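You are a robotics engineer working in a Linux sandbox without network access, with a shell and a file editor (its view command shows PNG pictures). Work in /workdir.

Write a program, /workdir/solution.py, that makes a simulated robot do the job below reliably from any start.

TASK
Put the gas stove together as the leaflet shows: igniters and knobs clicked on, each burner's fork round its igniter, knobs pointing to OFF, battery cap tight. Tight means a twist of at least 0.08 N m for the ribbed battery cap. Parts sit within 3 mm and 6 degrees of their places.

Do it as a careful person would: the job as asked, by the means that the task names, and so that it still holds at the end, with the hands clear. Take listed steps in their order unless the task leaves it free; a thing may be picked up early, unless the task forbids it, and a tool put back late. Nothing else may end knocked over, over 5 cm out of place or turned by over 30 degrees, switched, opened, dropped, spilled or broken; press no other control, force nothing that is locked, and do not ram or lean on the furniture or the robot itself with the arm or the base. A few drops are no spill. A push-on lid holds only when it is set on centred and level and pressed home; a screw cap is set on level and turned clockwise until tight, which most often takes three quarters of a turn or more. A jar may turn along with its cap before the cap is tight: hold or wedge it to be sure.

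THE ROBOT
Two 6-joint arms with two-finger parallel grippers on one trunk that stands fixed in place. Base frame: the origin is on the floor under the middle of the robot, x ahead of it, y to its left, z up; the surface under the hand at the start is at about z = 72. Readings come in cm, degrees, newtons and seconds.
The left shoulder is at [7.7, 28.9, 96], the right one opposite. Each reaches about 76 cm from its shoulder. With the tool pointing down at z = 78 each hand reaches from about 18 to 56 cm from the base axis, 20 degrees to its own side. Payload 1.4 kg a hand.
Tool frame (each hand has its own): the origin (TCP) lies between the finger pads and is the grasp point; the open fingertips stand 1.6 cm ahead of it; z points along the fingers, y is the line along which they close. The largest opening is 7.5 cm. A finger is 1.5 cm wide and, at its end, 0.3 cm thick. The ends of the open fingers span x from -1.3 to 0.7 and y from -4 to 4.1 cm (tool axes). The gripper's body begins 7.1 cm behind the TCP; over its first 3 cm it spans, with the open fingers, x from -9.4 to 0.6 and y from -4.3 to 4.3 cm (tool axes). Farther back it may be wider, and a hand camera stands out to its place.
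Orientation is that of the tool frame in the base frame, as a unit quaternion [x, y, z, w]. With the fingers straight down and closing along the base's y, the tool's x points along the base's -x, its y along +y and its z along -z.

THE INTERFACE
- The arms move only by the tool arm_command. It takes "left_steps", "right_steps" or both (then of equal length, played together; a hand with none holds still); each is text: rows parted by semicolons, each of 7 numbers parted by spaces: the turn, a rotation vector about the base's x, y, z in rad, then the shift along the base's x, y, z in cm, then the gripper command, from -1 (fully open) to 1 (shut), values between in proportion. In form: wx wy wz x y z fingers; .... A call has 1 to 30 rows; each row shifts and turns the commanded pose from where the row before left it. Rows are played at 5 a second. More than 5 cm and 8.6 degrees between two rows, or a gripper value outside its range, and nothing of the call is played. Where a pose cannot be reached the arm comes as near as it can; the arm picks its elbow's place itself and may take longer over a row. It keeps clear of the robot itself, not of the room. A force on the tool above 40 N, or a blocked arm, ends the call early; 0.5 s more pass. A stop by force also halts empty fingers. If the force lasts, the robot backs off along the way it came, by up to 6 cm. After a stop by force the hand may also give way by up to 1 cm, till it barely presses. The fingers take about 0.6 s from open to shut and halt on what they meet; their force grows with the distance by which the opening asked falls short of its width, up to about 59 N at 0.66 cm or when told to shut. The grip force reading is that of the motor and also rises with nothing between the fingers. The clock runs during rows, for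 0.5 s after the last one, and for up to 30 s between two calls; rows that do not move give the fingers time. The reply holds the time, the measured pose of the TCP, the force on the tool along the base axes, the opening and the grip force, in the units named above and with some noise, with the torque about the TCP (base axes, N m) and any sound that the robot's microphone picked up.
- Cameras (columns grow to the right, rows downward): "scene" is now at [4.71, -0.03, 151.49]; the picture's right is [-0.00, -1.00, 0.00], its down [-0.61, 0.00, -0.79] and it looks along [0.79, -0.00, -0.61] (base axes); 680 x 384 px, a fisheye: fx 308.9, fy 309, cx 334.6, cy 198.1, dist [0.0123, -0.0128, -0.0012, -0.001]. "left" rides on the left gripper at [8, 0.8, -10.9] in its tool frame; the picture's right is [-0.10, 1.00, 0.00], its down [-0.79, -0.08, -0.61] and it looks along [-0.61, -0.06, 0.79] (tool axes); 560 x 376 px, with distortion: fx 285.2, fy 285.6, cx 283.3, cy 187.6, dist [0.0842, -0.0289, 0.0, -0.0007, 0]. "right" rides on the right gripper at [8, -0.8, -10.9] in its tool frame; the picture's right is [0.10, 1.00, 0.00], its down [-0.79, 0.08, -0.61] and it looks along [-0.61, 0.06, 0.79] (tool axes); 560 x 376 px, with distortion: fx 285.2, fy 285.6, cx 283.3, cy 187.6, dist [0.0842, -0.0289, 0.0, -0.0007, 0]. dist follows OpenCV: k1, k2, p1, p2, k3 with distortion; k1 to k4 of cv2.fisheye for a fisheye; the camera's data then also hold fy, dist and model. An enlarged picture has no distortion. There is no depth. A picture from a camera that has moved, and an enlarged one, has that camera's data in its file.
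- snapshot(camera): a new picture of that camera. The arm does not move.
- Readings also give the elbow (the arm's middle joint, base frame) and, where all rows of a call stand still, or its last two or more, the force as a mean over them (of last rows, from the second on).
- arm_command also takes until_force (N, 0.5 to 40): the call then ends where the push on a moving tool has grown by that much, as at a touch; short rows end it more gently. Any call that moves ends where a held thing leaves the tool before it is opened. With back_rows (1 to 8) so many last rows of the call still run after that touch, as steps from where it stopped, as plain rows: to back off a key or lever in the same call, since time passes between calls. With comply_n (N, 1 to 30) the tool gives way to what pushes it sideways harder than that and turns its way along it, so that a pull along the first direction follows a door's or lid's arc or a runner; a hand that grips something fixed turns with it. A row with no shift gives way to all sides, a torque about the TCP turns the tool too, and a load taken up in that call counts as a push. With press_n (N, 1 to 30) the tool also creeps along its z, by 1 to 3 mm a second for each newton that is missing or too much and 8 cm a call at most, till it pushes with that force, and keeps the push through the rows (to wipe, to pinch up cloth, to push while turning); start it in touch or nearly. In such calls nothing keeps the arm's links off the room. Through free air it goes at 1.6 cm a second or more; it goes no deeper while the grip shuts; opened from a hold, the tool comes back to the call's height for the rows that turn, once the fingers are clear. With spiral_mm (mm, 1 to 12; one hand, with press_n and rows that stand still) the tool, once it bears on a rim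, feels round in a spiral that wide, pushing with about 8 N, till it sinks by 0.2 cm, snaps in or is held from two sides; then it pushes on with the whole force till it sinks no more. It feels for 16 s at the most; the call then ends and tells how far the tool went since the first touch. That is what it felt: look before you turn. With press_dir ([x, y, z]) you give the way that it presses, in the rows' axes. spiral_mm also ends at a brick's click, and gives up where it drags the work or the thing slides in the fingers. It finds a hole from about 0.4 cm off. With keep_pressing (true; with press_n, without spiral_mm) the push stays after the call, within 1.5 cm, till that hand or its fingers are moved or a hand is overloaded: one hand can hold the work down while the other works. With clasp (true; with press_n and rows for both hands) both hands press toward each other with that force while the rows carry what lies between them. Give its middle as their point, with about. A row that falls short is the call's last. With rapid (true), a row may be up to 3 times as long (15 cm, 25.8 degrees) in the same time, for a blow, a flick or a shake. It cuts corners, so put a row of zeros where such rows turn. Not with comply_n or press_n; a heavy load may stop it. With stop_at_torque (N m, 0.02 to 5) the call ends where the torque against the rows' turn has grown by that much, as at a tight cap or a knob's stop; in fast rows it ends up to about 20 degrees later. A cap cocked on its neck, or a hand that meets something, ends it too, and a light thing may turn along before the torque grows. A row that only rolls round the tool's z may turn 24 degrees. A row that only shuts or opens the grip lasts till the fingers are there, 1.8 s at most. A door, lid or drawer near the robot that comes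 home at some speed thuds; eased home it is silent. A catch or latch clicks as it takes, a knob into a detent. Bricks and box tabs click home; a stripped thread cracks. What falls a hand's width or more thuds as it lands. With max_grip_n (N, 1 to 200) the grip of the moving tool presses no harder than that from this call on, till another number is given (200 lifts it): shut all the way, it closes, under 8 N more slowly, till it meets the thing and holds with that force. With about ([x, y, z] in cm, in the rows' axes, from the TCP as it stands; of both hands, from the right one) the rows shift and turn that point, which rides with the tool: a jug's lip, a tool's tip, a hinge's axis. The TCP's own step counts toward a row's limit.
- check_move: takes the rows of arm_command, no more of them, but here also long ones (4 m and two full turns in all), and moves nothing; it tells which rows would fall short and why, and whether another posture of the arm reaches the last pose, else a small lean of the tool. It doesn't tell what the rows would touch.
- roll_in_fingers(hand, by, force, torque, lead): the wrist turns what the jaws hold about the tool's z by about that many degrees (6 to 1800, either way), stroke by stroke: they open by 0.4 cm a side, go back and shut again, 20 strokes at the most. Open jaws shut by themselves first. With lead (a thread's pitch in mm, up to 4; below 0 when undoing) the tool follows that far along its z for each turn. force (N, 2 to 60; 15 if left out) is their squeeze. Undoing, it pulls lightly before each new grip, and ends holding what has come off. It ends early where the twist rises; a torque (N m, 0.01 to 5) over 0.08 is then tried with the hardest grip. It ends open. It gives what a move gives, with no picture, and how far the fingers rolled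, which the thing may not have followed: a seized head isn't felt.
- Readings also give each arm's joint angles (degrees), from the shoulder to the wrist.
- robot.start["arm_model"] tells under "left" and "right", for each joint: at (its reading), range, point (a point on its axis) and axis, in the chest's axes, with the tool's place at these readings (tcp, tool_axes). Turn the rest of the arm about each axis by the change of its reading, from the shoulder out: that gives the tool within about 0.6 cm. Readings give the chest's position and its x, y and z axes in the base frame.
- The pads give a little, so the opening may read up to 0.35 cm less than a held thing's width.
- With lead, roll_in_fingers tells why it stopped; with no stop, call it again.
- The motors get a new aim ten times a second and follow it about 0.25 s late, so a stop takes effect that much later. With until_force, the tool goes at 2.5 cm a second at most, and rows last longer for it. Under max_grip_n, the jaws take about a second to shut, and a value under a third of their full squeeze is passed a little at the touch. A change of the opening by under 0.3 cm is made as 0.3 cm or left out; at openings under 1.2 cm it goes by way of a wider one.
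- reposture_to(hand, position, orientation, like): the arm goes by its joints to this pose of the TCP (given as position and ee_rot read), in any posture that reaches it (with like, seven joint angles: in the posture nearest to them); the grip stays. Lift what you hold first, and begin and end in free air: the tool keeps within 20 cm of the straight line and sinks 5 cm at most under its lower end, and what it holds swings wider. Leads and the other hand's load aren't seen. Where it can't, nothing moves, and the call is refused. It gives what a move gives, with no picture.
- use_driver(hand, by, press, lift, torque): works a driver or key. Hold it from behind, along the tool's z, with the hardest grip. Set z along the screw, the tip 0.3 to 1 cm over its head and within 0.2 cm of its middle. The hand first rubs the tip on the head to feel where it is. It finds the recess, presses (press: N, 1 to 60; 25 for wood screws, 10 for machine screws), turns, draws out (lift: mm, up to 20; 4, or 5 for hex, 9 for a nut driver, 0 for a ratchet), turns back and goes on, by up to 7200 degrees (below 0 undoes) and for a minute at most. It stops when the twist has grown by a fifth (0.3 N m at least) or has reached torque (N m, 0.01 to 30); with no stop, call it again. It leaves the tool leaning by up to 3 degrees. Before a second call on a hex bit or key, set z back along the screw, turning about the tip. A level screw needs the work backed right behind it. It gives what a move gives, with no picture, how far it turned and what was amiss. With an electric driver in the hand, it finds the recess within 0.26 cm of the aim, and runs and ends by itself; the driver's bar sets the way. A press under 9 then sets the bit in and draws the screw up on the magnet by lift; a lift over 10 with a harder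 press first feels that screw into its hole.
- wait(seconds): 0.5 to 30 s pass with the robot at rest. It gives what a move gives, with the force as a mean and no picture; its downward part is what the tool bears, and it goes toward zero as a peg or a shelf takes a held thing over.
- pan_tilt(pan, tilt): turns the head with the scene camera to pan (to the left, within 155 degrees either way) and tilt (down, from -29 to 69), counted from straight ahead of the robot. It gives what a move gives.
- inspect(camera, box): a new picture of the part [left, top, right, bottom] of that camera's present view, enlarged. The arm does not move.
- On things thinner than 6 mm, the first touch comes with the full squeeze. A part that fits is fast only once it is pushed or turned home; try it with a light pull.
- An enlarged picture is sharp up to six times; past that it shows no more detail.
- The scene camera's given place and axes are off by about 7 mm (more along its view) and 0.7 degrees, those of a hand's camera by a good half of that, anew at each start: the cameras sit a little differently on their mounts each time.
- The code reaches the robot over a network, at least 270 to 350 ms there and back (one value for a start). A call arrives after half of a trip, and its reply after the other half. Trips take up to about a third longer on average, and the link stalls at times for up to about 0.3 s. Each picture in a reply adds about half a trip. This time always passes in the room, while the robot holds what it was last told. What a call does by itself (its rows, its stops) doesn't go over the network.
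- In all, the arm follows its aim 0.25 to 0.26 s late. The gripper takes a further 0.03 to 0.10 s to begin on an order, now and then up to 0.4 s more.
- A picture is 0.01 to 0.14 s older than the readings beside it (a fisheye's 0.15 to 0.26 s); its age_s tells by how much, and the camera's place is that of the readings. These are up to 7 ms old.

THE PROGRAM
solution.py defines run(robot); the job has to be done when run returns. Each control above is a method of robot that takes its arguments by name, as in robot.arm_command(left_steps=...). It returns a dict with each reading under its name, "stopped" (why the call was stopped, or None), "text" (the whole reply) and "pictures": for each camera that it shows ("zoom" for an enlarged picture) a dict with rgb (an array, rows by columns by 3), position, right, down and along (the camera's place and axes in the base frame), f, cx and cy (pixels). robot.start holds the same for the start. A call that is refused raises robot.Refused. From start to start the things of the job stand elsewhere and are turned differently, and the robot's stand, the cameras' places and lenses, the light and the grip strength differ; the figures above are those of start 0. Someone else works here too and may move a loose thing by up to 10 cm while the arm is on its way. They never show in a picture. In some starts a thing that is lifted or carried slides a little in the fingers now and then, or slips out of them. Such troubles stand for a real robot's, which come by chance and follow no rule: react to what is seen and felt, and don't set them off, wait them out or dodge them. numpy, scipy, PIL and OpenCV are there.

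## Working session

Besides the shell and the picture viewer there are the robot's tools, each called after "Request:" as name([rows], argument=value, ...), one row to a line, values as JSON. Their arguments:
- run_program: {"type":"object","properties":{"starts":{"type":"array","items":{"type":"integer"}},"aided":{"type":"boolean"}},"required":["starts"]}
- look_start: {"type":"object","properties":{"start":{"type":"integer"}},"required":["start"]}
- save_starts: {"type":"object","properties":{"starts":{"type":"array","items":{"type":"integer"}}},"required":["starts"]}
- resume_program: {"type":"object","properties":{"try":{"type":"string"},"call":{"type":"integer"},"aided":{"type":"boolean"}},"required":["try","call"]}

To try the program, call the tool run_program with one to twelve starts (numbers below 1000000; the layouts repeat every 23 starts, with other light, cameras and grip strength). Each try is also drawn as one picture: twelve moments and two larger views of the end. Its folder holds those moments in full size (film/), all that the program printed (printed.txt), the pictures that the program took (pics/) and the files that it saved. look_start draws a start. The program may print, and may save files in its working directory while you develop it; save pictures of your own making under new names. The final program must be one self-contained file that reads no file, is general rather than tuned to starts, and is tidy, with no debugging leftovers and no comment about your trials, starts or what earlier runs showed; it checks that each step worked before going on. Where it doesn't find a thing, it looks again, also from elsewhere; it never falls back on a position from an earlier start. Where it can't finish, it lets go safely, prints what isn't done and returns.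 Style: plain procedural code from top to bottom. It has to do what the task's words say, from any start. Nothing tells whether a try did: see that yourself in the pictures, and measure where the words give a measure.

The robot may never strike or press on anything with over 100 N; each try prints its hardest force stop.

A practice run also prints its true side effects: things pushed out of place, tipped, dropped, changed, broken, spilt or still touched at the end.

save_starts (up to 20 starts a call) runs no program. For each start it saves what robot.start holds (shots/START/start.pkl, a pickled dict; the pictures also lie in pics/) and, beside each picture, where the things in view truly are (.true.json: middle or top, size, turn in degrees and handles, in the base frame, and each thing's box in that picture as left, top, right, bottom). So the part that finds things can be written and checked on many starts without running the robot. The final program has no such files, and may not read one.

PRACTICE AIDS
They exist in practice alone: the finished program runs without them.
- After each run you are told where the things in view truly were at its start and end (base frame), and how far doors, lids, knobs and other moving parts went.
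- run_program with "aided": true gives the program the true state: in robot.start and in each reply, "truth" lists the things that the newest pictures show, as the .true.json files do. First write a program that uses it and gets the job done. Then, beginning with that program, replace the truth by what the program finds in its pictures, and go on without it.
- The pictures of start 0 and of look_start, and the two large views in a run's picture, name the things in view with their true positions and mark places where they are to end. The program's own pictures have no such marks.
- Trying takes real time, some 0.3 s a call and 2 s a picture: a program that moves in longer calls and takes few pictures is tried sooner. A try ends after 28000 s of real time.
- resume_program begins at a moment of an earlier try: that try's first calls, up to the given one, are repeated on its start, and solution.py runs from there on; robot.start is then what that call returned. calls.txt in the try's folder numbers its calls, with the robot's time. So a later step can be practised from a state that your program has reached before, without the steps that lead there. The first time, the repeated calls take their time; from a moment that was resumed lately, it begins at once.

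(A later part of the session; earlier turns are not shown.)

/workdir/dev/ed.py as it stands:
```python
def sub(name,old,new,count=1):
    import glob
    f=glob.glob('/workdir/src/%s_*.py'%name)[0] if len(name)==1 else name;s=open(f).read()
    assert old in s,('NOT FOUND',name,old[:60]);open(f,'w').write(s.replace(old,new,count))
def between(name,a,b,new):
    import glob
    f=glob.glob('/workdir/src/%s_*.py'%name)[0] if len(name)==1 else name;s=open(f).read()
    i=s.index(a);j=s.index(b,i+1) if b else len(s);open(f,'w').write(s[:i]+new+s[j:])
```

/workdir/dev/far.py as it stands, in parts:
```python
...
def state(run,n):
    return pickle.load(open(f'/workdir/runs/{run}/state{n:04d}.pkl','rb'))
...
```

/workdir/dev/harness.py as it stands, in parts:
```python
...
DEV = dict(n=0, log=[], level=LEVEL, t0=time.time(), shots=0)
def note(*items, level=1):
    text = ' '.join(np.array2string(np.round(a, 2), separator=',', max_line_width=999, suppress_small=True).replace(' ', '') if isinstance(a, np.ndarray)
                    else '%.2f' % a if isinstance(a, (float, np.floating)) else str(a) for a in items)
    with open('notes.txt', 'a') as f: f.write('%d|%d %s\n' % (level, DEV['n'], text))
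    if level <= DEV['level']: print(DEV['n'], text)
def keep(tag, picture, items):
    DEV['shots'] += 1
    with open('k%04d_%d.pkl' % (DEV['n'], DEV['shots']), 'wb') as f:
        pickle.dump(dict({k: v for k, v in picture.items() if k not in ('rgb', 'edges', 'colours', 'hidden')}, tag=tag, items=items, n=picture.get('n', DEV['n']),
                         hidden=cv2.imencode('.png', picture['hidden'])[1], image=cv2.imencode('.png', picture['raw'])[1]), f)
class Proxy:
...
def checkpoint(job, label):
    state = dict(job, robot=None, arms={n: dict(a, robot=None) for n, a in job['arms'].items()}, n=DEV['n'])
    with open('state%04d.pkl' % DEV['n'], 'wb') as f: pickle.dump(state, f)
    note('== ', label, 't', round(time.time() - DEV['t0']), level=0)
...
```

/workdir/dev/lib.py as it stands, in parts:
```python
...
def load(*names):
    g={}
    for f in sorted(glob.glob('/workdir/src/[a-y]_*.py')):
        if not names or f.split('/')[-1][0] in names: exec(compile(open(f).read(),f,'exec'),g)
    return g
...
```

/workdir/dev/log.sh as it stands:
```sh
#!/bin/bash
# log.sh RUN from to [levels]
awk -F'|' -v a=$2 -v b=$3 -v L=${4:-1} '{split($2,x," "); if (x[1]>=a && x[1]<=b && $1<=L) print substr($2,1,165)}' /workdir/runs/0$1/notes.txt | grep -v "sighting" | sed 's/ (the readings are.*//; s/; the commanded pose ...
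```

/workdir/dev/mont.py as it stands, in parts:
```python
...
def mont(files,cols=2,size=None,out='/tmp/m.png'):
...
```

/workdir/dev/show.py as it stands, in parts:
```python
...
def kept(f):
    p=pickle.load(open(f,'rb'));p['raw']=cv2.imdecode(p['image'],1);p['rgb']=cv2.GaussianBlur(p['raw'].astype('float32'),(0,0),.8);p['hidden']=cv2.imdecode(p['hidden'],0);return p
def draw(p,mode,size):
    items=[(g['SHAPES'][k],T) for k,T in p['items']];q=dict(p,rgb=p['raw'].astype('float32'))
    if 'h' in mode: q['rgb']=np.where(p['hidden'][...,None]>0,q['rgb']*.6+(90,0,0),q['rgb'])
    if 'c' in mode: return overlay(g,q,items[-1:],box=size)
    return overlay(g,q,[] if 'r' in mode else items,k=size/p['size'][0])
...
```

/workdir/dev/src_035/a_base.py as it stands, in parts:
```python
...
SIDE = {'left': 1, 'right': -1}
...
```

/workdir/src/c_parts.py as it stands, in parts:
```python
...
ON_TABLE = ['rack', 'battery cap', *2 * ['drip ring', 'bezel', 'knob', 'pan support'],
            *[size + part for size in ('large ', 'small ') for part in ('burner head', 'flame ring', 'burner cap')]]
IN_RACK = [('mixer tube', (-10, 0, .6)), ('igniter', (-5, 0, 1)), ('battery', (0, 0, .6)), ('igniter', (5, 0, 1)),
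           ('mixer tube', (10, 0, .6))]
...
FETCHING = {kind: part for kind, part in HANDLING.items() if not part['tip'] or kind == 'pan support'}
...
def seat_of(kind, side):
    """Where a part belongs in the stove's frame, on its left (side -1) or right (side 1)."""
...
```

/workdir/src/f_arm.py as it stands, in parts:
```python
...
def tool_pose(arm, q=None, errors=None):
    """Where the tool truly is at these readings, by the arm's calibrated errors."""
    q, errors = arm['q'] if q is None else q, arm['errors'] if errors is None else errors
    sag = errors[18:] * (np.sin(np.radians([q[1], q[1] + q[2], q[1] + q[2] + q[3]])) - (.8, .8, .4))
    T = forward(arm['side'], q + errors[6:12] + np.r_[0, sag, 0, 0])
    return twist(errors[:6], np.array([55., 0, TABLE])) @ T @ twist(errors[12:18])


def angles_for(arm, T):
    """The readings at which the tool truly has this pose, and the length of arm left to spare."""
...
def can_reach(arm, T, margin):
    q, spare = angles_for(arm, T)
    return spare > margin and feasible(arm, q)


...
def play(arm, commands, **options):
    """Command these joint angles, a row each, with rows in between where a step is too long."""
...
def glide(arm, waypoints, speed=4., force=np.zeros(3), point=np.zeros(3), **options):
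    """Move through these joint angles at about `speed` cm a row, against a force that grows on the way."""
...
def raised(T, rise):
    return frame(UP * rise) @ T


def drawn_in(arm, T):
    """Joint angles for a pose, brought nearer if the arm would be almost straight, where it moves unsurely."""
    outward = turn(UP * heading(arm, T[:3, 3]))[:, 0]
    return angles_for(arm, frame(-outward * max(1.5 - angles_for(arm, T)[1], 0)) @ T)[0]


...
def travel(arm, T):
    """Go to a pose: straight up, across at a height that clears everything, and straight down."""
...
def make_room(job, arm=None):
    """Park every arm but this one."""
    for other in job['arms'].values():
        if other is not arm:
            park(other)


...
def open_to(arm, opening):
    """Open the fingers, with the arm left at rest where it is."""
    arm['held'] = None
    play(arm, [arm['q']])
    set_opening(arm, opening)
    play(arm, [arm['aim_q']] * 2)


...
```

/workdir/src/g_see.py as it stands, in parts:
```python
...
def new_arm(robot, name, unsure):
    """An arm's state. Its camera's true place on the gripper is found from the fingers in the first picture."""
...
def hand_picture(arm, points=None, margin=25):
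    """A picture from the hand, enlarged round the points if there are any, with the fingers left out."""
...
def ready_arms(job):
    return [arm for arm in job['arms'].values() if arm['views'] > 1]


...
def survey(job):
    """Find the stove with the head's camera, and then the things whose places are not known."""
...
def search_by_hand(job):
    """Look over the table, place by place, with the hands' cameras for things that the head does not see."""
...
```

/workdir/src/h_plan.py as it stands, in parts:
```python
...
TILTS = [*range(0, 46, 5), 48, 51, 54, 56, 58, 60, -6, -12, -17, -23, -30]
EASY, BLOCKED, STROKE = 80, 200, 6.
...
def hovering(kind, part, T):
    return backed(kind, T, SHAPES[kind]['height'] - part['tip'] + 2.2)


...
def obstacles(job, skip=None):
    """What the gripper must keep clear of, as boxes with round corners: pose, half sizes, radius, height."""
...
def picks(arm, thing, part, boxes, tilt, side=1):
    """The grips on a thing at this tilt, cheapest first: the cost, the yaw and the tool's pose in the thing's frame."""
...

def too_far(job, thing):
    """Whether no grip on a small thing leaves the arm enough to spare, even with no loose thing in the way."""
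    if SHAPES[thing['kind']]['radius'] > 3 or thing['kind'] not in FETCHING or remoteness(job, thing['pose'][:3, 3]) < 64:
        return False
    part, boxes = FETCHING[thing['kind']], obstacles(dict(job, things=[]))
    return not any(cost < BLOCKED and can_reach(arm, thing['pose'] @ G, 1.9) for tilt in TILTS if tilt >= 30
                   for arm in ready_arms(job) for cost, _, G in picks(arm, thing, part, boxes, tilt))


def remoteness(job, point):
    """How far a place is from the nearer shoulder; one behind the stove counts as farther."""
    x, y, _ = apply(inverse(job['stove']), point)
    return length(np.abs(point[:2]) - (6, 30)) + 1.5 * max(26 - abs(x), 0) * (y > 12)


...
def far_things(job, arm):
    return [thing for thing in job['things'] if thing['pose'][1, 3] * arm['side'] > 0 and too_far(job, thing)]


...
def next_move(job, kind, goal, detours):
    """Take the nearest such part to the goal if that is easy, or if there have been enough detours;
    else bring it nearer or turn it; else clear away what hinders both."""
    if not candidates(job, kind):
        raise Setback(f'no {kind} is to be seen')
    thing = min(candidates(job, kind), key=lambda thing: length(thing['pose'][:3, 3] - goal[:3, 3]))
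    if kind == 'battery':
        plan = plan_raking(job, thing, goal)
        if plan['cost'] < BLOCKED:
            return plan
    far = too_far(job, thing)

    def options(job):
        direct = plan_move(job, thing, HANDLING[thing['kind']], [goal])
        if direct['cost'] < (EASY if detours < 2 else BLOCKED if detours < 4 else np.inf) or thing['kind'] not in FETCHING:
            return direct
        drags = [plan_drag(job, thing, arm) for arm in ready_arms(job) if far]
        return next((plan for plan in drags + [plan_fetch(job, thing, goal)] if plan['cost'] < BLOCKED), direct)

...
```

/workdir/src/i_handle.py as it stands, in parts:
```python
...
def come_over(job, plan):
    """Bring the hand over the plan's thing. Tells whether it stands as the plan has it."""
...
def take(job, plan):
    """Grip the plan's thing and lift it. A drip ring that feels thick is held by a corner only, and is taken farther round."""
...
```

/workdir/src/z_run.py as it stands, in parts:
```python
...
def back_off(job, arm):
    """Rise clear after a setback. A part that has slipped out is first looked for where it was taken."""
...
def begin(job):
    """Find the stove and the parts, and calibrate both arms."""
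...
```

View /tmp/m.png

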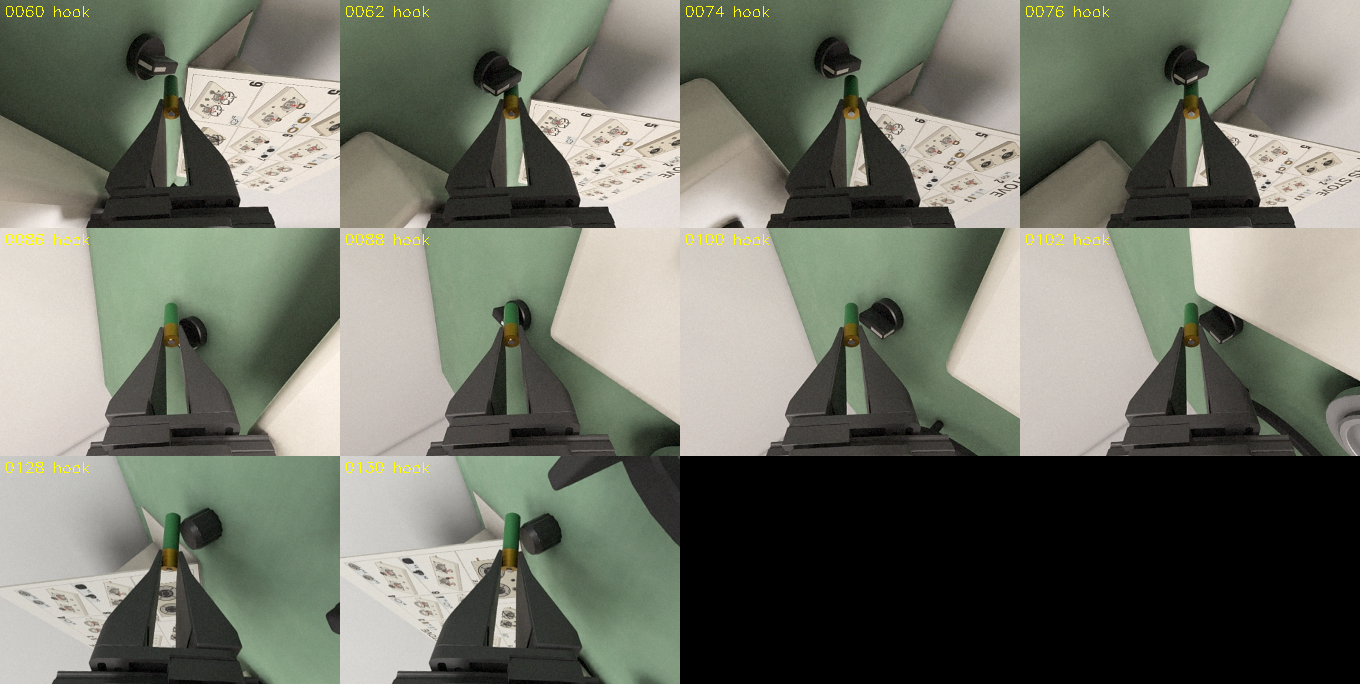

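```bash
cd /workdir/dev; ./log.sh 36_start12 38 70 1 | grep -v "held\|stove 0"; ./log.sh 36_start0 38 42 1;  python - <<'E'
from far import *
for run,n in (('036_start0',38),('036_start12',68),('036_start11',83),('036_start17',137)):
    job=state(run,n)
    for t in job['things']:
        if t['kind'] in('knob','battery cap'):
            part, boxes = FETCHING[t['kind']], obstacles(dict(job, things=[]))
            r=[(round(angles_for(arm,t['pose']@G)[1],1),tilt) for tilt in TILTS if tilt>=30 for arm in ready_arms(job) for cost,_,G in picks(arm,t,part,boxes,tilt) if cost<BLOCKED]
            print(run,t['kind'],t['pose'][:3,3].round(1),round(remoteness(job,t['pose'][:3,3]),1),max(r) if r else None)
E
```

```text
38 calibrate 0.94 [-0.1,0.04,0.12,0.02,-0.08,0.01]
38 errors [-0.06,-0.87,0.42,1.19,0.35,0.23,0.09,0.15,0.53,1.72,0.81,-1.23,-0.04,0.11,-0.04,-0.,0.,-0.01,0.75,-0.27,0.17]
38 ==  14 battery 0 t 153
40 thing battery 0.88 [0.3,-0.24,0.,-0.03,-1.8,-0.07] 0.54
42 thing battery 0.88 [0.3,-0.11,0.,0.06,0.12,0.04] 0.58
44 thing battery 0.82 [0.26,-0.17,0.,-0.22,0.18,-0.07] 0.52
47 down [0.35,0.3,0.05,0.11,-0.07,0.29] [0.8,0.9,1.5]
49 gripped 1.26 [0.33,-0.27,0.04,0.,0.12,0.19] gap 0.18
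51 rake 20.01 (38, 0, 0, -90, np.float64(5.0), np.float64(3.9))
53 thing knob 0.74 [0.24,0.2,-2.47,-0.06,0.04,-0.03] -0.03
55 thing knob 0.68 [0.04,-0.,0.02,0.02,-0.01,-0.02] -0.05
57 hook [0.11,0.1,0.16,-0.17,-0.1,0.83]
58 hook low [-0.04,1.01,0.03,-0.48,-0.24,-0.34] 0.52
60 dragged [-0.15,0.53,0.06,-6.06,-0.85,-1.34] -0.48 [6.9,0.9,-4.2]
63 thing knob 0.91 [-0.29,-0.21,-18.6,4.33,0.96,0.09] 0.04
68 ==  fetched t 214
68 plan battery False 21.83 left 20.00
38 calibrate 0.94 [0.07,-0.02,-0.01,0.14,-0.05,0.11]
38 errors [-0.56,-0.77,0.51,1.88,0.3,0.1,-0.,0.04,0.65,3.34,0.21,-0.76,0.02,0.1,0.01,0.06,-0.01,-0.05,0.43,-0.19,0.87]
38 ==  14 battery 0 t 146
38 plan battery False 20.30 left 20.00
41 thing battery 0.81 [-0.07,-0.14,0.,0.52,-1.25,-0.06] 0.52
41 plan battery False 20.31 left 20.00
036_start0 battery cap [ 78. -32.  72.] 72.0 (np.float64(2.8), 58)
036_start0 knob [70.3 36.6 72. ] 64.6 (np.float64(6.6), 54)
036_start0 knob [ 68.5 -29.1  72. ] 62.5 (np.float64(9.4), 51)
036_start12 battery cap [ 77.3 -31.   72. ] 71.3 (np.float64(2.8), 58)
036_start12 knob [73.5 34.  72. ] 67.6 (np.float64(3.5), 51)
036_start12 knob [ 74.  -21.1  72. ] 68.5 (np.float64(2.8), 51)
036_start11 battery cap [ 74.5 -32.3  72. ] 68.5 (np.float64(6.3), 60)
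036_start11 knob [ 72.8 -24.8  72. ] 67.0 (np.float64(5.4), 54)
036_start11 knob [73.5 31.8 72.1] 68.1 (np.float64(3.5), 51)
036_start17 battery cap [ 74.6 -28.7  71.8] 68.7 (np.float64(2.2), 58)
036_start17 knob [ 57.8 -27.1  72. ] 51.9 (np.float64(16.2), 51)
036_start17 knob [71.8 36.8 72.1] 66.2 (np.float64(3.6), 51)
```

```bash
cd /workdir/dev; python - <<'E'
from ed import *
sub('h','def too_far(job, thing):\n    """Whether no grip on a small thing leaves the arm enough to spare','def too_far(job, thing, margin):\n    """Whether no grip on a small thing leaves the arm that much to spare')
sub('h',"can_reach(arm, thing['pose'] @ G, 1.9)","can_reach(arm, thing['pose'] @ G, margin)")
sub('h',"> 0 and too_far(job, thing)]","> 0 and too_far(job, thing, 2.5)]")
sub('h',"far = too_far(job, thing)","far = too_far(job, thing, 1.7)")
E
cat > r6.py <<'E'
def run(robot):
    robot = Proxy(robot); unsure = set(SIDE)
    job = dict(robot=robot, arms={name: new_arm(robot, name, unsure) for name in SIDE}, stove=None, things=[], seated=[], lost=list(ON_TABLE), slots=list(IN_RACK), stale=False)
    begin(job); checkpoint(job, 'begun')
    rnd = np.random.default_rng(int(abs(robot.start['left_position'][1]) * 100))
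    for a in job['arms'].values(): a['raked'] = True
    for kind, side in (('mixer tube', -1), ('igniter', 1), ('battery', 0), ('knob', 1), ('battery cap', 0), ('knob', -1), ('igniter', -1), ('mixer tube', 1)):
        plan = None
        try:
            for k in range(3):
                plan = next_move(job, kind, job['stove'] @ seat_of(kind, side), 0)
                if come_over(job, plan): break
            if 'pull' in plan: continue
            take(job, plan); arm, thing = plan['arm'], plan['thing']
            h = rnd.uniform(2, 10); T = raised(tool_pose(arm), h); way = [drawn_in(arm, raised(tool_pose(arm), r)) for r in np.linspace(0, h, 4)[1:]]
            glide(arm, way); open_to(arm, plan['part']['width'] + 1); play(arm, [arm['aim_q']] * 6)
            glide(arm, [drawn_in(arm, raised(tool_pose(arm), 3))])
            for rise in (9, 2):
                travel(arm, raised(hovering(thing['kind'], plan['part'], thing['pose'] @ plan['grasp']), rise))
                p = hand_picture(arm); p['truth'] = DEV.get('truth'); p['things'] = [(t['kind'], t['pose']) for t in job['things']]; p['stove'] = job['stove']
                keep('drop', p, [(thing['kind'], thing['pose'])])
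            note('DROP', thing['kind'], h, thing['pose'][:3, 3], level=0)
        except Setback as t:
            note('SETBACK', t, level=0)
            if plan: back_off(job, plan['arm'])
    make_room(job); checkpoint(job, 'dropped')
    job['lost'] = ['igniter']
    global find_things
    find_things = lambda *a: []
    survey(job); search_by_hand(job); checkpoint(job, 'end')
E
cd ..; python dev/build.py --level 0 --tail r6.py
```

```text
built 1967 lines
```

Request:
run_program(starts=[1,7,9,14], aided=true)

```text
start 1: the program ran to its end; ended at 441 s after 198 calls; force stops 0; side effects: none; picture: runs/037_start1/film.png
truly, at the start (base frame, cm): cream gas stove middle [62.5, 2.9, 75.9], turned -91.0 degrees; brass mixer tube middle [38.3, 13.1, 74.6], turned -74.0 degrees; drip ring middle [39.9, 48.6, 72.9], turned -92.0 degrees; large burner head middle [55.8, 35.7, 73.4], turned -80.0 degrees; large flame ring middle [46.2, 29.8, 72.6], turned -105.0 degrees; large burner cap middle [35.9, 36.1, 72.7], turned -111.0 degrees; black pan support middle [64.3, 51.0, 74.4], turned -96.0 degrees; chrome knob bezel middle [36.2, 20.5, 72.4], turned -107.0 degrees; brass mixer tube middle [43.8, -6.1, 74.6], turned -74.0 degrees; drip ring middle [42.9, -40.2, 72.9], turned -106.0 degrees; small burner head middle [55.9, -24.2, 73.4], turned -113.0 degrees; small flame ring middle [47.5, -25.1, 72.6], turned -119.0 degrees; small burner cap middle [39.7, -26.0, 72.7], turned -121.0 degrees; black pan support middle [62.3, -38.4, 74.4], turned -88.0 degrees; chrome knob bezel middle [37.8, -18.0, 72.4], turned -95.0 degrees; green igniter battery middle [41.0, 3.5, 75.1], turned -74.0 degrees
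truly, at the end (base frame, cm): cream gas stove middle [62.5, 2.9, 75.9], turned -91.0 degrees; brass mixer tube middle [39.8, 12.2, 74.9], turned -114.0 degrees; drip ring middle [39.9, 48.6, 72.9], turned -92.0 degrees; large burner head middle [55.8, 35.7, 73.4], turned -80.0 degrees; large flame ring middle [46.2, 29.8, 72.6], turned -105.0 degrees; large burner cap middle [35.9, 36.1, 72.7], turned -111.0 degrees; black pan support middle [64.3, 51.0, 74.4], turned -96.0 degrees; chrome knob bezel middle [36.2, 20.5, 72.4], turned -107.0 degrees; brass mixer tube middle [43.7, -6.1, 74.6], turned -74.0 degrees; drip ring middle [42.9, -40.2, 72.9], turned -106.0 degrees; small burner head middle [55.8, -24.2, 73.4], turned -113.0 degrees; small flame ring middle [47.5, -25.1, 72.6], turned -119.0 degrees; small burner cap middle [39.7, -26.0, 72.7], turned -121.0 degrees; black pan support middle [62.3, -38.4, 74.4], turned -88.0 degrees; chrome knob bezel middle [37.8, -18.0, 72.4], turned -95.0 degrees; green igniter battery middle [48.2, 5.0, 72.7], turned -166.0 degrees
38 ==  begun t 170
58 DROP mixer tube 9.88 [38.57,13.35,72.53]
78 DROP igniter 3.03 [42.74,-1.,72.92]
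99 DROP battery 2.39 [41.33,3.72,72.56]
106 SETBACK the knob is not seen well
127 DROP battery cap 3.05 [65.47,-24.37,71.93]
145 DROP knob 6.11 [65.13,33.32,72.03]
165 DROP igniter 3.83 [40.02,8.74,72.89]
171 SETBACK the mixer tube is not where it was
176 ==  dropped t 450
198 ==  end t 503

start 7: the program ran to its end; ended at 410 s after 191 calls; force stops 0; side effects: none; picture: runs/037_start7/film.png
truly, at the start (base frame, cm): cream gas stove middle [58.7, 2.0, 75.9], turned -92.0 degrees; brass mixer tube middle [38.0, 15.3, 74.6], turned -97.0 degrees; drip ring middle [44.4, 49.8, 72.9], turned -129.0 degrees; large burner head middle [60.5, 33.4, 73.4], turned -98.0 degrees; large flame ring middle [50.4, 35.5, 72.6], turned -91.0 degrees; large burner cap middle [38.8, 34.7, 72.7], turned -106.0 degrees; black pan support middle [68.7, 49.5, 74.4], turned -96.0 degrees; chrome knob bezel middle [35.7, 27.1, 72.4], turned -93.0 degrees; brass mixer tube middle [35.5, -4.5, 74.6], turned -97.0 degrees; drip ring middle [38.6, -34.8, 72.9], turned -90.0 degrees; small burner head middle [61.0, -24.7, 73.4], turned -89.0 degrees; small flame ring middle [50.8, -24.7, 72.6], turned -70.0 degrees; small burner cap middle [36.2, -22.0, 72.7], turned -71.0 degrees; black pan support middle [61.5, -40.0, 74.4], turned -82.0 degrees; chrome knob bezel middle [37.0, -12.8, 72.4], turned -77.0 degrees; green igniter battery middle [36.8, 5.4, 75.1], turned -97.0 degrees
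truly, at the end (base frame, cm): cream gas stove middle [58.7, 2.0, 75.9], turned -92.0 degrees; brass mixer tube middle [39.7, 14.8, 74.9], turned -91.0 degrees; drip ring middle [44.4, 49.8, 72.9], turned -129.0 degrees; large burner head middle [60.5, 33.4, 73.4], turned -98.0 degrees; large flame ring middle [50.4, 35.5, 72.6], turned -91.0 degrees; large burner cap middle [38.8, 34.7, 72.7], turned -106.0 degrees; black pan support middle [68.7, 49.5, 74.4], turned -96.0 degrees; chrome knob bezel middle [35.7, 27.1, 72.4], turned -93.0 degrees; brass mixer tube middle [35.6, -3.0, 74.9], turned -11.0 degrees; drip ring middle [38.6, -34.8, 72.9], turned -90.0 degrees; small burner head middle [61.0, -24.7, 73.4], turned -89.0 degrees; small flame ring middle [50.8, -24.7, 72.6], turned -70.0 degrees; small burner cap middle [36.2, -22.0, 72.7], turned -71.0 degrees; black pan support middle [61.5, -40.0, 74.4], turned -82.0 degrees; chrome knob bezel middle [37.0, -12.8, 72.4], turned -77.0 degrees; green igniter battery middle [36.7, 5.5, 75.1], turned -108.0 degrees
38 ==  begun t 167
57 DROP mixer tube 3.03 [37.7,15.2,72.49]
75 DROP igniter 6.94 [35.58,0.28,72.91]
93 DROP battery 5.79 [36.37,5.29,72.56]
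114 DROP knob 5.14 [67.11,-26.41,72.]
114 SETBACK the battery cap is out of reach
133 DROP knob 4.93 [68.97,29.18,72.08]
150 DROP igniter 8.28 [36.94,10.26,72.93]
168 DROP mixer tube 5.41 [35.03,-4.64,72.38]
169 ==  dropped t 427
191 ==  end t 477

start 9: the program ran to its end; ended at 469 s after 224 calls; force stops 0; side effects: none; picture: runs/037_start9/film.png
truly, at the start (base frame, cm): cream gas stove middle [61.2, 6.1, 75.9], turned -83.0 degrees; brass mixer tube middle [36.8, 18.0, 74.6], turned -94.0 degrees; drip ring middle [42.3, 47.7, 72.9], turned -105.0 degrees; large burner head middle [60.1, 36.7, 73.4], turned -77.0 degrees; large flame ring middle [49.9, 34.4, 72.6], turned -85.0 degrees; large burner cap middle [35.3, 33.2, 72.7], turned -80.0 degrees; black pan support middle [62.7, 52.3, 74.4], turned -87.0 degrees; chrome knob bezel middle [38.9, 24.8, 72.4], turned -91.0 degrees; brass mixer tube middle [35.3, -2.0, 74.6], turned -94.0 degrees; drip ring middle [41.1, -37.2, 72.9], turned -105.0 degrees; small burner head middle [60.7, -22.5, 73.4], turned -66.0 degrees; small flame ring middle [51.8, -23.0, 72.6], turned -92.0 degrees; small burner cap middle [39.9, -22.4, 72.7], turned -101.0 degrees; black pan support middle [60.9, -39.6, 74.4], turned -97.0 degrees; chrome knob bezel middle [40.9, -10.3, 72.4], turned -59.0 degrees; green igniter battery middle [36.0, 8.0, 75.1], turned -94.0 degrees
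truly, at the end (base frame, cm): cream gas stove middle [61.2, 6.1, 75.9], turned -83.0 degrees; brass mixer tube middle [38.4, 17.8, 74.9], turned -93.0 degrees; drip ring middle [42.3, 47.7, 72.9], turned -105.0 degrees; large burner head middle [60.1, 36.7, 73.4], turned -77.0 degrees; large flame ring middle [49.9, 34.4, 72.6], turned -85.0 degrees; large burner cap middle [35.3, 33.2, 72.7], turned -80.0 degrees; black pan support middle [62.7, 52.3, 74.4], turned -87.0 degrees; chrome knob bezel middle [38.9, 24.8, 72.4], turned -91.0 degrees; brass mixer tube middle [35.1, -2.0, 74.6], turned -95.0 degrees; drip ring middle [41.1, -37.2, 72.9], turned -105.0 degrees; small burner head middle [60.7, -22.5, 73.4], turned -66.0 degrees; small flame ring middle [51.8, -23.0, 72.6], turned -92.0 degrees; small burner cap middle [39.9, -22.4, 72.7], turned -101.0 degrees; black pan support middle [60.9, -39.6, 74.4], turned -97.0 degrees; chrome knob bezel middle [40.9, -10.3, 72.4], turned -59.0 degrees; green igniter battery middle [42.9, 6.6, 72.7], turned -70.0 degrees
38 ==  begun t 169
58 DROP mixer tube 3.06 [37.44,17.3,72.5]
81 DROP igniter 2.57 [36.06,2.57,72.79]
103 DROP battery 2.37 [36.62,7.43,72.55]
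125 DROP knob 8.97 [70.29,-22.06,72.09]
142 DROP battery cap 6.12 [76.77,-33.96,72.17]
160 DROP knob 8.97 [71.52,35.44,72.12]
180 DROP igniter 2.63 [36.92,12.54,72.93]
200 DROP mixer tube 2.54 [35.84,-2.32,72.32]
202 ==  dropped t 500
224 ==  end t 551

start 14: the program ran to its end; ended at 456 s after 217 calls; force stops 0; side effects: none; picture: runs/037_start14/film.png
truly, at the start (base frame, cm): cream gas stove middle [60.1, 5.0, 75.9], turned -99.0 degrees; brass mixer tube middle [39.6, 13.3, 74.6], turned -102.0 degrees; drip ring middle [40.8, 48.3, 72.9], turned -85.0 degrees; large burner head middle [57.4, 34.1, 73.4], turned -89.0 degrees; large flame ring middle [47.5, 34.0, 72.6], turned -89.0 degrees; large burner cap middle [39.6, 33.6, 72.7], turned -96.0 degrees; black pan support middle [63.4, 50.4, 74.4], turned -67.0 degrees; chrome knob bezel middle [38.7, 20.5, 72.4], turned -101.0 degrees; brass mixer tube middle [35.3, -6.3, 74.6], turned -102.0 degrees; drip ring middle [41.0, -41.6, 72.9], turned -90.0 degrees; small burner head middle [55.5, -24.9, 73.4], turned -100.0 degrees; small flame ring middle [46.8, -26.6, 72.6], turned -120.0 degrees; small burner cap middle [36.2, -22.3, 72.7], turned -115.0 degrees; black pan support middle [60.1, -39.9, 74.4], turned -93.0 degrees; chrome knob bezel middle [35.7, -14.1, 72.4], turned -87.0 degrees; green igniter battery middle [37.5, 3.5, 75.1], turned -102.0 degrees
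truly, at the end (base frame, cm): cream gas stove middle [60.1, 5.0, 75.9], turned -99.0 degrees; brass mixer tube middle [39.5, 13.3, 74.6], turned -97.0 degrees; drip ring middle [40.8, 48.3, 72.9], turned -85.0 degrees; large burner head middle [57.4, 34.1, 73.4], turned -89.0 degrees; large flame ring middle [47.5, 34.0, 72.6], turned -89.0 degrees; large burner cap middle [39.6, 33.6, 72.7], turned -96.0 degrees; black pan support middle [63.4, 50.4, 74.4], turned -67.0 degrees; chrome knob bezel middle [38.7, 20.5, 72.4], turned -101.0 degrees; brass mixer tube middle [35.3, -6.2, 74.6], turned -100.0 degrees; drip ring middle [41.0, -41.6, 72.9], turned -90.0 degrees; small burner head middle [55.0, -24.7, 73.4], turned -102.0 degrees; small flame ring middle [46.8, -26.6, 72.6], turned -120.0 degrees; small burner cap middle [36.2, -22.3, 72.7], turned -115.0 degrees; black pan support middle [60.1, -39.9, 74.4], turned -93.0 degrees; chrome knob bezel middle [35.7, -14.1, 72.4], turned -87.0 degrees; green igniter battery middle [45.6, 4.9, 72.7], turned 6.0 degrees
38 ==  begun t 166
57 DROP mixer tube 3.80 [40.28,13.29,72.53]
76 DROP igniter 9.40 [36.77,-1.4,72.88]
94 DROP battery 8.08 [38.18,3.49,72.61]
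113 DROP knob 2.30 [69.37,-24.48,72.04]
131 ASTRAY [0.09,-1.9,4.75,-1.74,-0.02,-0.]
137 DROP battery cap 8.70 [75.37,-29.26,72.11]
158 DROP knob 9.42 [69.86,34.1,72.09]
175 DROP igniter 7.83 [39.11,8.38,72.99]
194 DROP mixer tube 9.65 [35.77,-6.21,72.38]
195 ==  dropped t 470
217 ==  end t 517
```

```bash
cd /workdir/dev; python - <<'E'
from show import *
for s in (1,7,9,14):
    fs=[f for f in sorted(glob.glob(f'/workdir/runs/037_start{s}/k*.pkl')) if pickle.load(open(f,'rb'))['tag']=='drop']
    ims=[]
    for f in fs[1::2]:
        p=kept(f);im=draw(p,'',330);cv2.putText(im,f'{s} '+f.split('/')[-1][1:5]+' '+p['items'][0][0],(4,16),0,.5,(0,255,255),1);ims.append(im)
    globals().setdefault('A',[]).extend(ims+[ims[0]*0]*(8-len(ims)))
mont(A,4)
print(p['truth'] if not isinstance(p['truth'],dict) else p['truth'].keys())
E
```

```text
[{'name': 'cream gas stove', 'centre': [60.1, 5.0, 75.9], 'size': [43.3, 26.0, 7.9], 'yaw': -99.0, 'tilt': 0, 'foot_top_z': [72.0, 79.9]}, {'name': 'brass mixer tube', 'centre': [39.5, 13.3, 74.6], 'size': [1.8, 1.8, 4.0], 'yaw': -97.0, 'tilt': 0, 'foot_top_z': [72.6, 76.6]}, {'name': 'drip ring', 'centre': [40.8, 48.3, 72.9], 'size': [13.6, 13.6, 1.8], 'yaw': -85.0, 'tilt': 0, 'foot_top_z': [72.0, 73.8]}, {'name': 'large burner head', 'centre': [57.4, 34.1, 73.4], 'size': [5.8, 7.2, 2.8], 'yaw': -89.0, 'tilt': 0, 'foot_top_z': [72.0, 74.8]}, {'name': 'large flame ring', 'centre': [47.5, 34.0, 72.6], 'size': [5.7, 5.7, 1.3], 'yaw': -89.0, 'tilt': 0, 'foot_top_z': [72.0, 73.3]}, {'name': 'large burner cap', 'centre': [39.6, 33.6, 72.7], 'size': [5.9, 5.9, 1.5], 'yaw': -96.0, 'tilt': 0, 'foot_top_z': [72.0, 73.5]}, {'name': 'black pan support', 'centre': [63.4, 50.4, 74.4], 'size': [16.6, 16.6, 4.9], 'yaw': -67.0, 'tilt': 0, 'foot_top_z': [72.0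, 76.9]}, {'name': 'chrome knob bezel', 'centre': [38.7, 20.5, 72.4], 'size': [4.6, 4.6, 0.8], 'yaw': -101.0, 'tilt': 0, 'foot_top_z': [72.0, 72.8]}, {'name': 'brass mixer tube', 'centre': [35.3, -6.2, 74.6], 'size': [1.8, 1.8, 4.0], 'yaw': -100.0, 'tilt': 0, 'foot_top_z': [72.6, 76.6]}, {'name': 'drip ring', 'centre': [41.0, -41.6, 72.9], 'size': [13.6, 13.6, 1.8], 'yaw': -90.0, 'tilt': 0, 'foot_top_z': [72.0, 73.8]}, {'name': 'small burner head', 'centre': [55.0, -24.7, 73.4], 'size': [4.6, 6.0, 2.8], 'yaw': -102.0, 'tilt': 0, 'foot_top_z': [72.0, 74.8]}, {'name': 'small flame ring', 'centre': [46.8, -26.6, 72.6], 'size': [4.5, 4.5, 1.3], 'yaw': -120.0, 'tilt': 0, 'foot_top_z': [72.0, 73.3]}, {'name': 'small burner cap', 'centre': [36.2, -22.3, 72.7], 'size': [4.7, 4.7, 1.5], 'yaw': -115.0, 'tilt': 0, 'foot_top_z': [72.0, 73.5]}, {'name': 'black pan support', 'centre': [60.1, -39.9, 74.4], 'size': [16.6, 16.6, 4.9], 'yaw': -93.0, 'tilt': 0, 'foot_top_z': [72.0, 76.9]}, {'name': 'chrome knob bezel', 'centre': [35.7, -14.1, 72.4], 'size': [4.6, 4.6, 0.8], 'yaw': -87.0, 'tilt': 0, 'foot_top_z': [72.0, 72.8]}, {'name': 'green igniter battery', 'centre': [45.6, 4.9, 72.7], 'size': [1.4, 1.4, 5.0], 'yaw': 6.0, 'tilt': 90, 'foot_top_z': [71.7, 73.7]}]
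```

View /tmp/m.png

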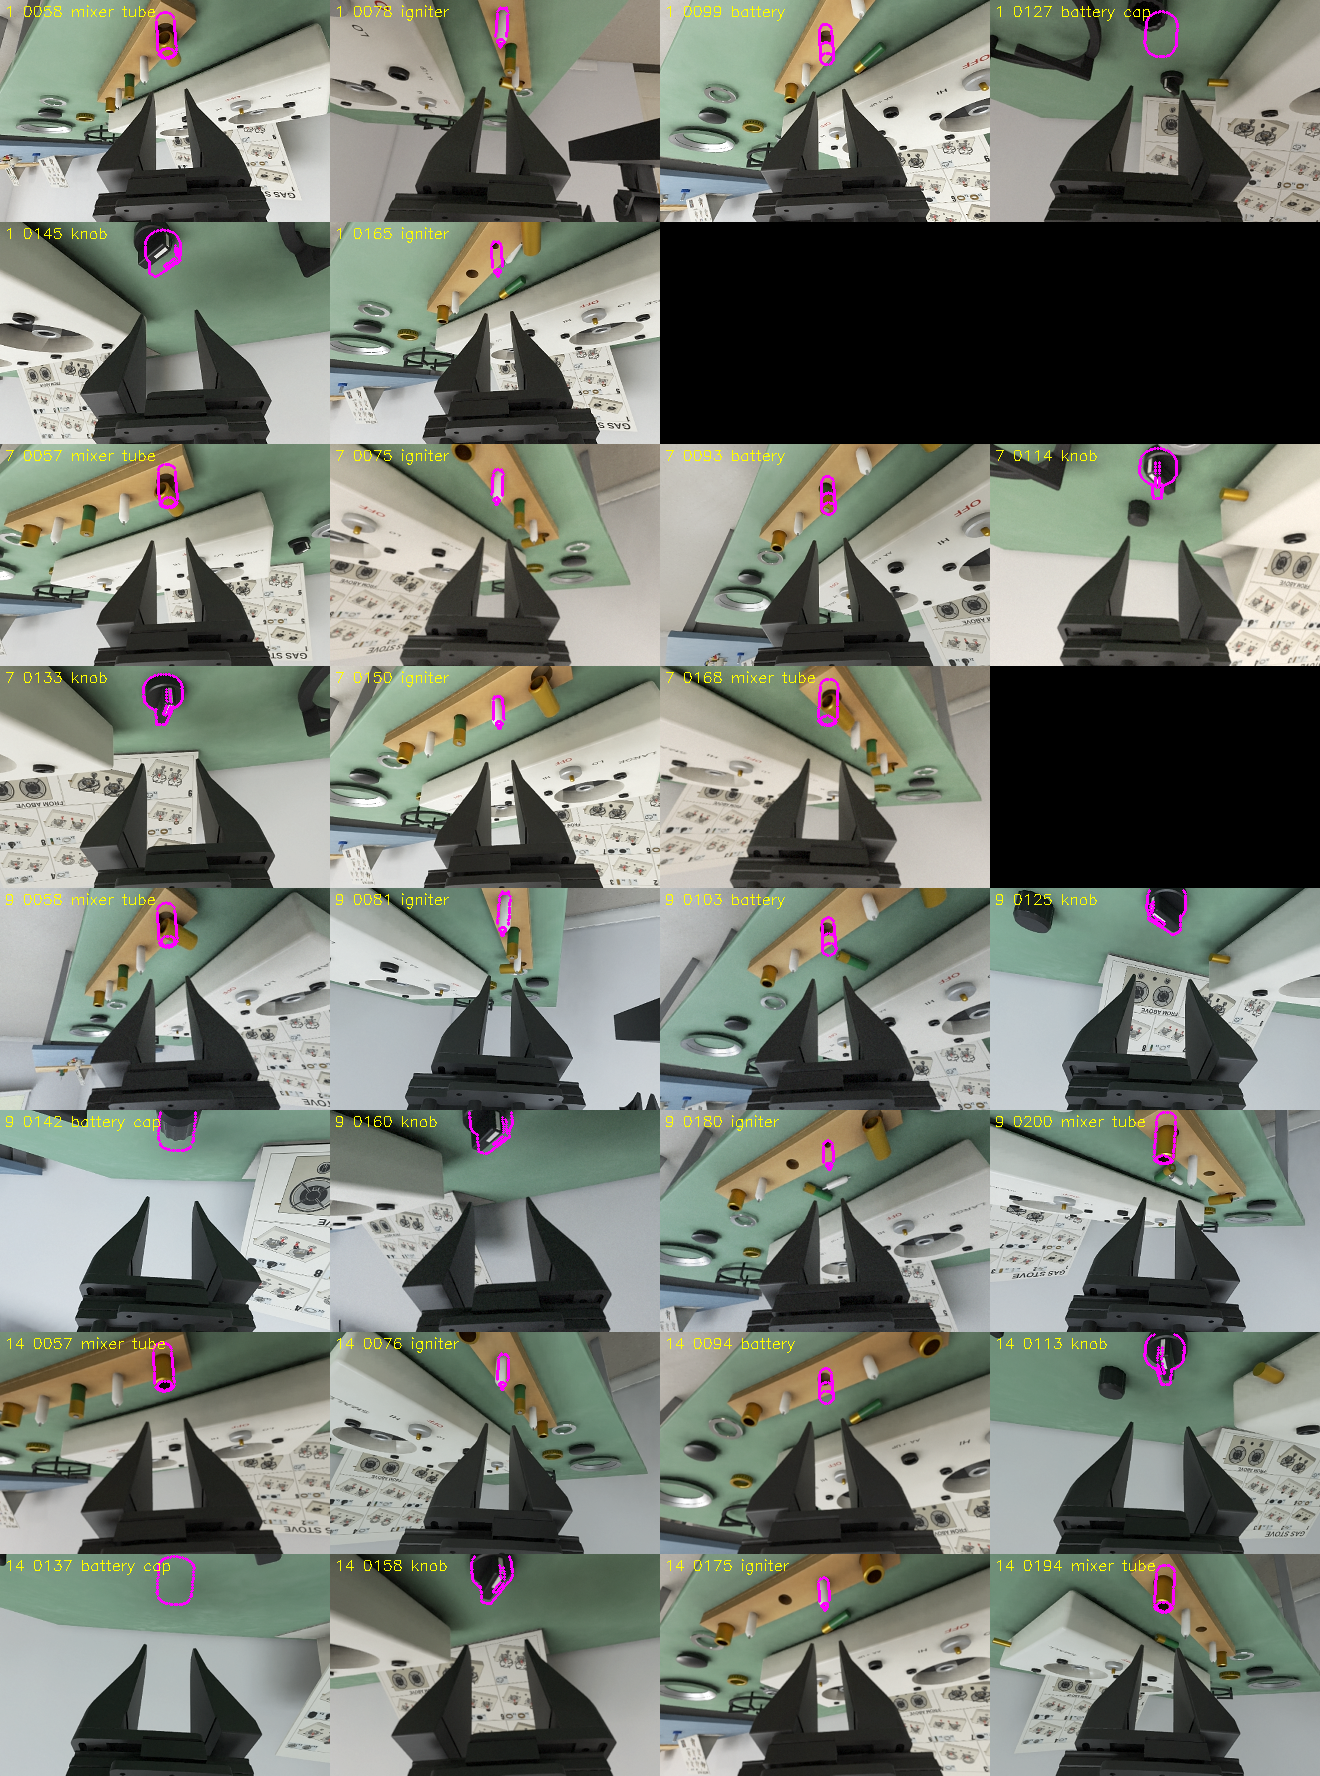

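```bash
cd /workdir/dev; ./log.sh 34_start9 618 650 1 | cut -c1-130 | head -30; ./log.sh 37_start1 99 107; ./log.sh 37_start7 114 116; python - <<'E'
from show import *
A=[]
for run,n in (('034_start9',626),('034_start9',627),('034_start9',628),('034_start9',629),('034_start9',630),('034_start9',631),('037_start1',125),('037_start9',140),('037_start14',135),('037_start1',103),('037_start1',105),('037_start1',106)):
    for f in sorted(glob.glob(f'/workdir/runs/{run}/k{n:04d}*.pkl'))[:1]:
        p=kept(f);im=draw(p,'r',400);cv2.putText(im,f'{run} '+f.split('/')[-1][1:5]+' '+p['tag'],(4,16),0,.5,(0,255,255),1);A.append(im)
for s in (1,9,14):
    f=[f for f in sorted(glob.glob(f'/workdir/runs/037_start{s}/k*.pkl')) if pickle.load(open(f,'rb'))['tag']=='survey' and int(f.split('/')[-1][1:5])>170][0]
    A.append(draw(kept(f),'r',400))
mont(A,3)
E
```

```text
618 gripped 2.81 [0.03,0.06,0.18,0.56,0.04,0.24] gap 0.59
620 STOP stopped in row 4 (right hand): the held thing left the tool
620 SETBACK stopped in row 4 (right hand): the held thing left the tool
625 plan battery cap True 76.11 right 58.00
627 thing battery cap 0.26 [-0.05,-0.07,0.,0.15,-1.91,0.21] 0.31
628 thing battery cap 0.53 [-0.02,0.38,0.,-0.24,-5.2,-0.03] 0.07
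628 SETBACK the battery cap is not where it was
639 scene 0.93 [-0.41,-0.05,0.03,-0.,-0.02,-1.]
639 lost []
639 plan pan support True 39.04 right 15.00
641 thing pan support 0.99 [-0.55,-0.07,-0.03,0.15,-0.44,-0.01] -0.01
643 thing pan support 0.95 [-0.07,0.01,-0.,0.,-0.05,-0.02] -0.03
644 down [-0.11,-0.24,0.05,0.03,0.18,0.3] [-4.2,0.3,1.4]
646 gripped 0.58 [-0.03,0.18,-0.07,-0.06,-0.09,0.25] gap 0.18
99 DROP battery 2.39 [41.33,3.72,72.56]
99 plan knob True 99.47 right 54.00
103 thing knob 0.71 [-0.2,-0.13,1.09,0.08,-0.14,-0.02] -0.02
105 thing knob 0.41 [0.3,-0.45,0.05,-0.08,0.03,0.03] 0.02
106 thing knob 0.41 [0.31,-0.41,0.08,-0.11,0.01,0.04] 0.03
106 SETBACK the knob is not seen well
114 DROP knob 5.14 [67.11,-26.41,72.]
114 SETBACK the battery cap is out of reach
114 plan knob True 61.11 left 40.00
```

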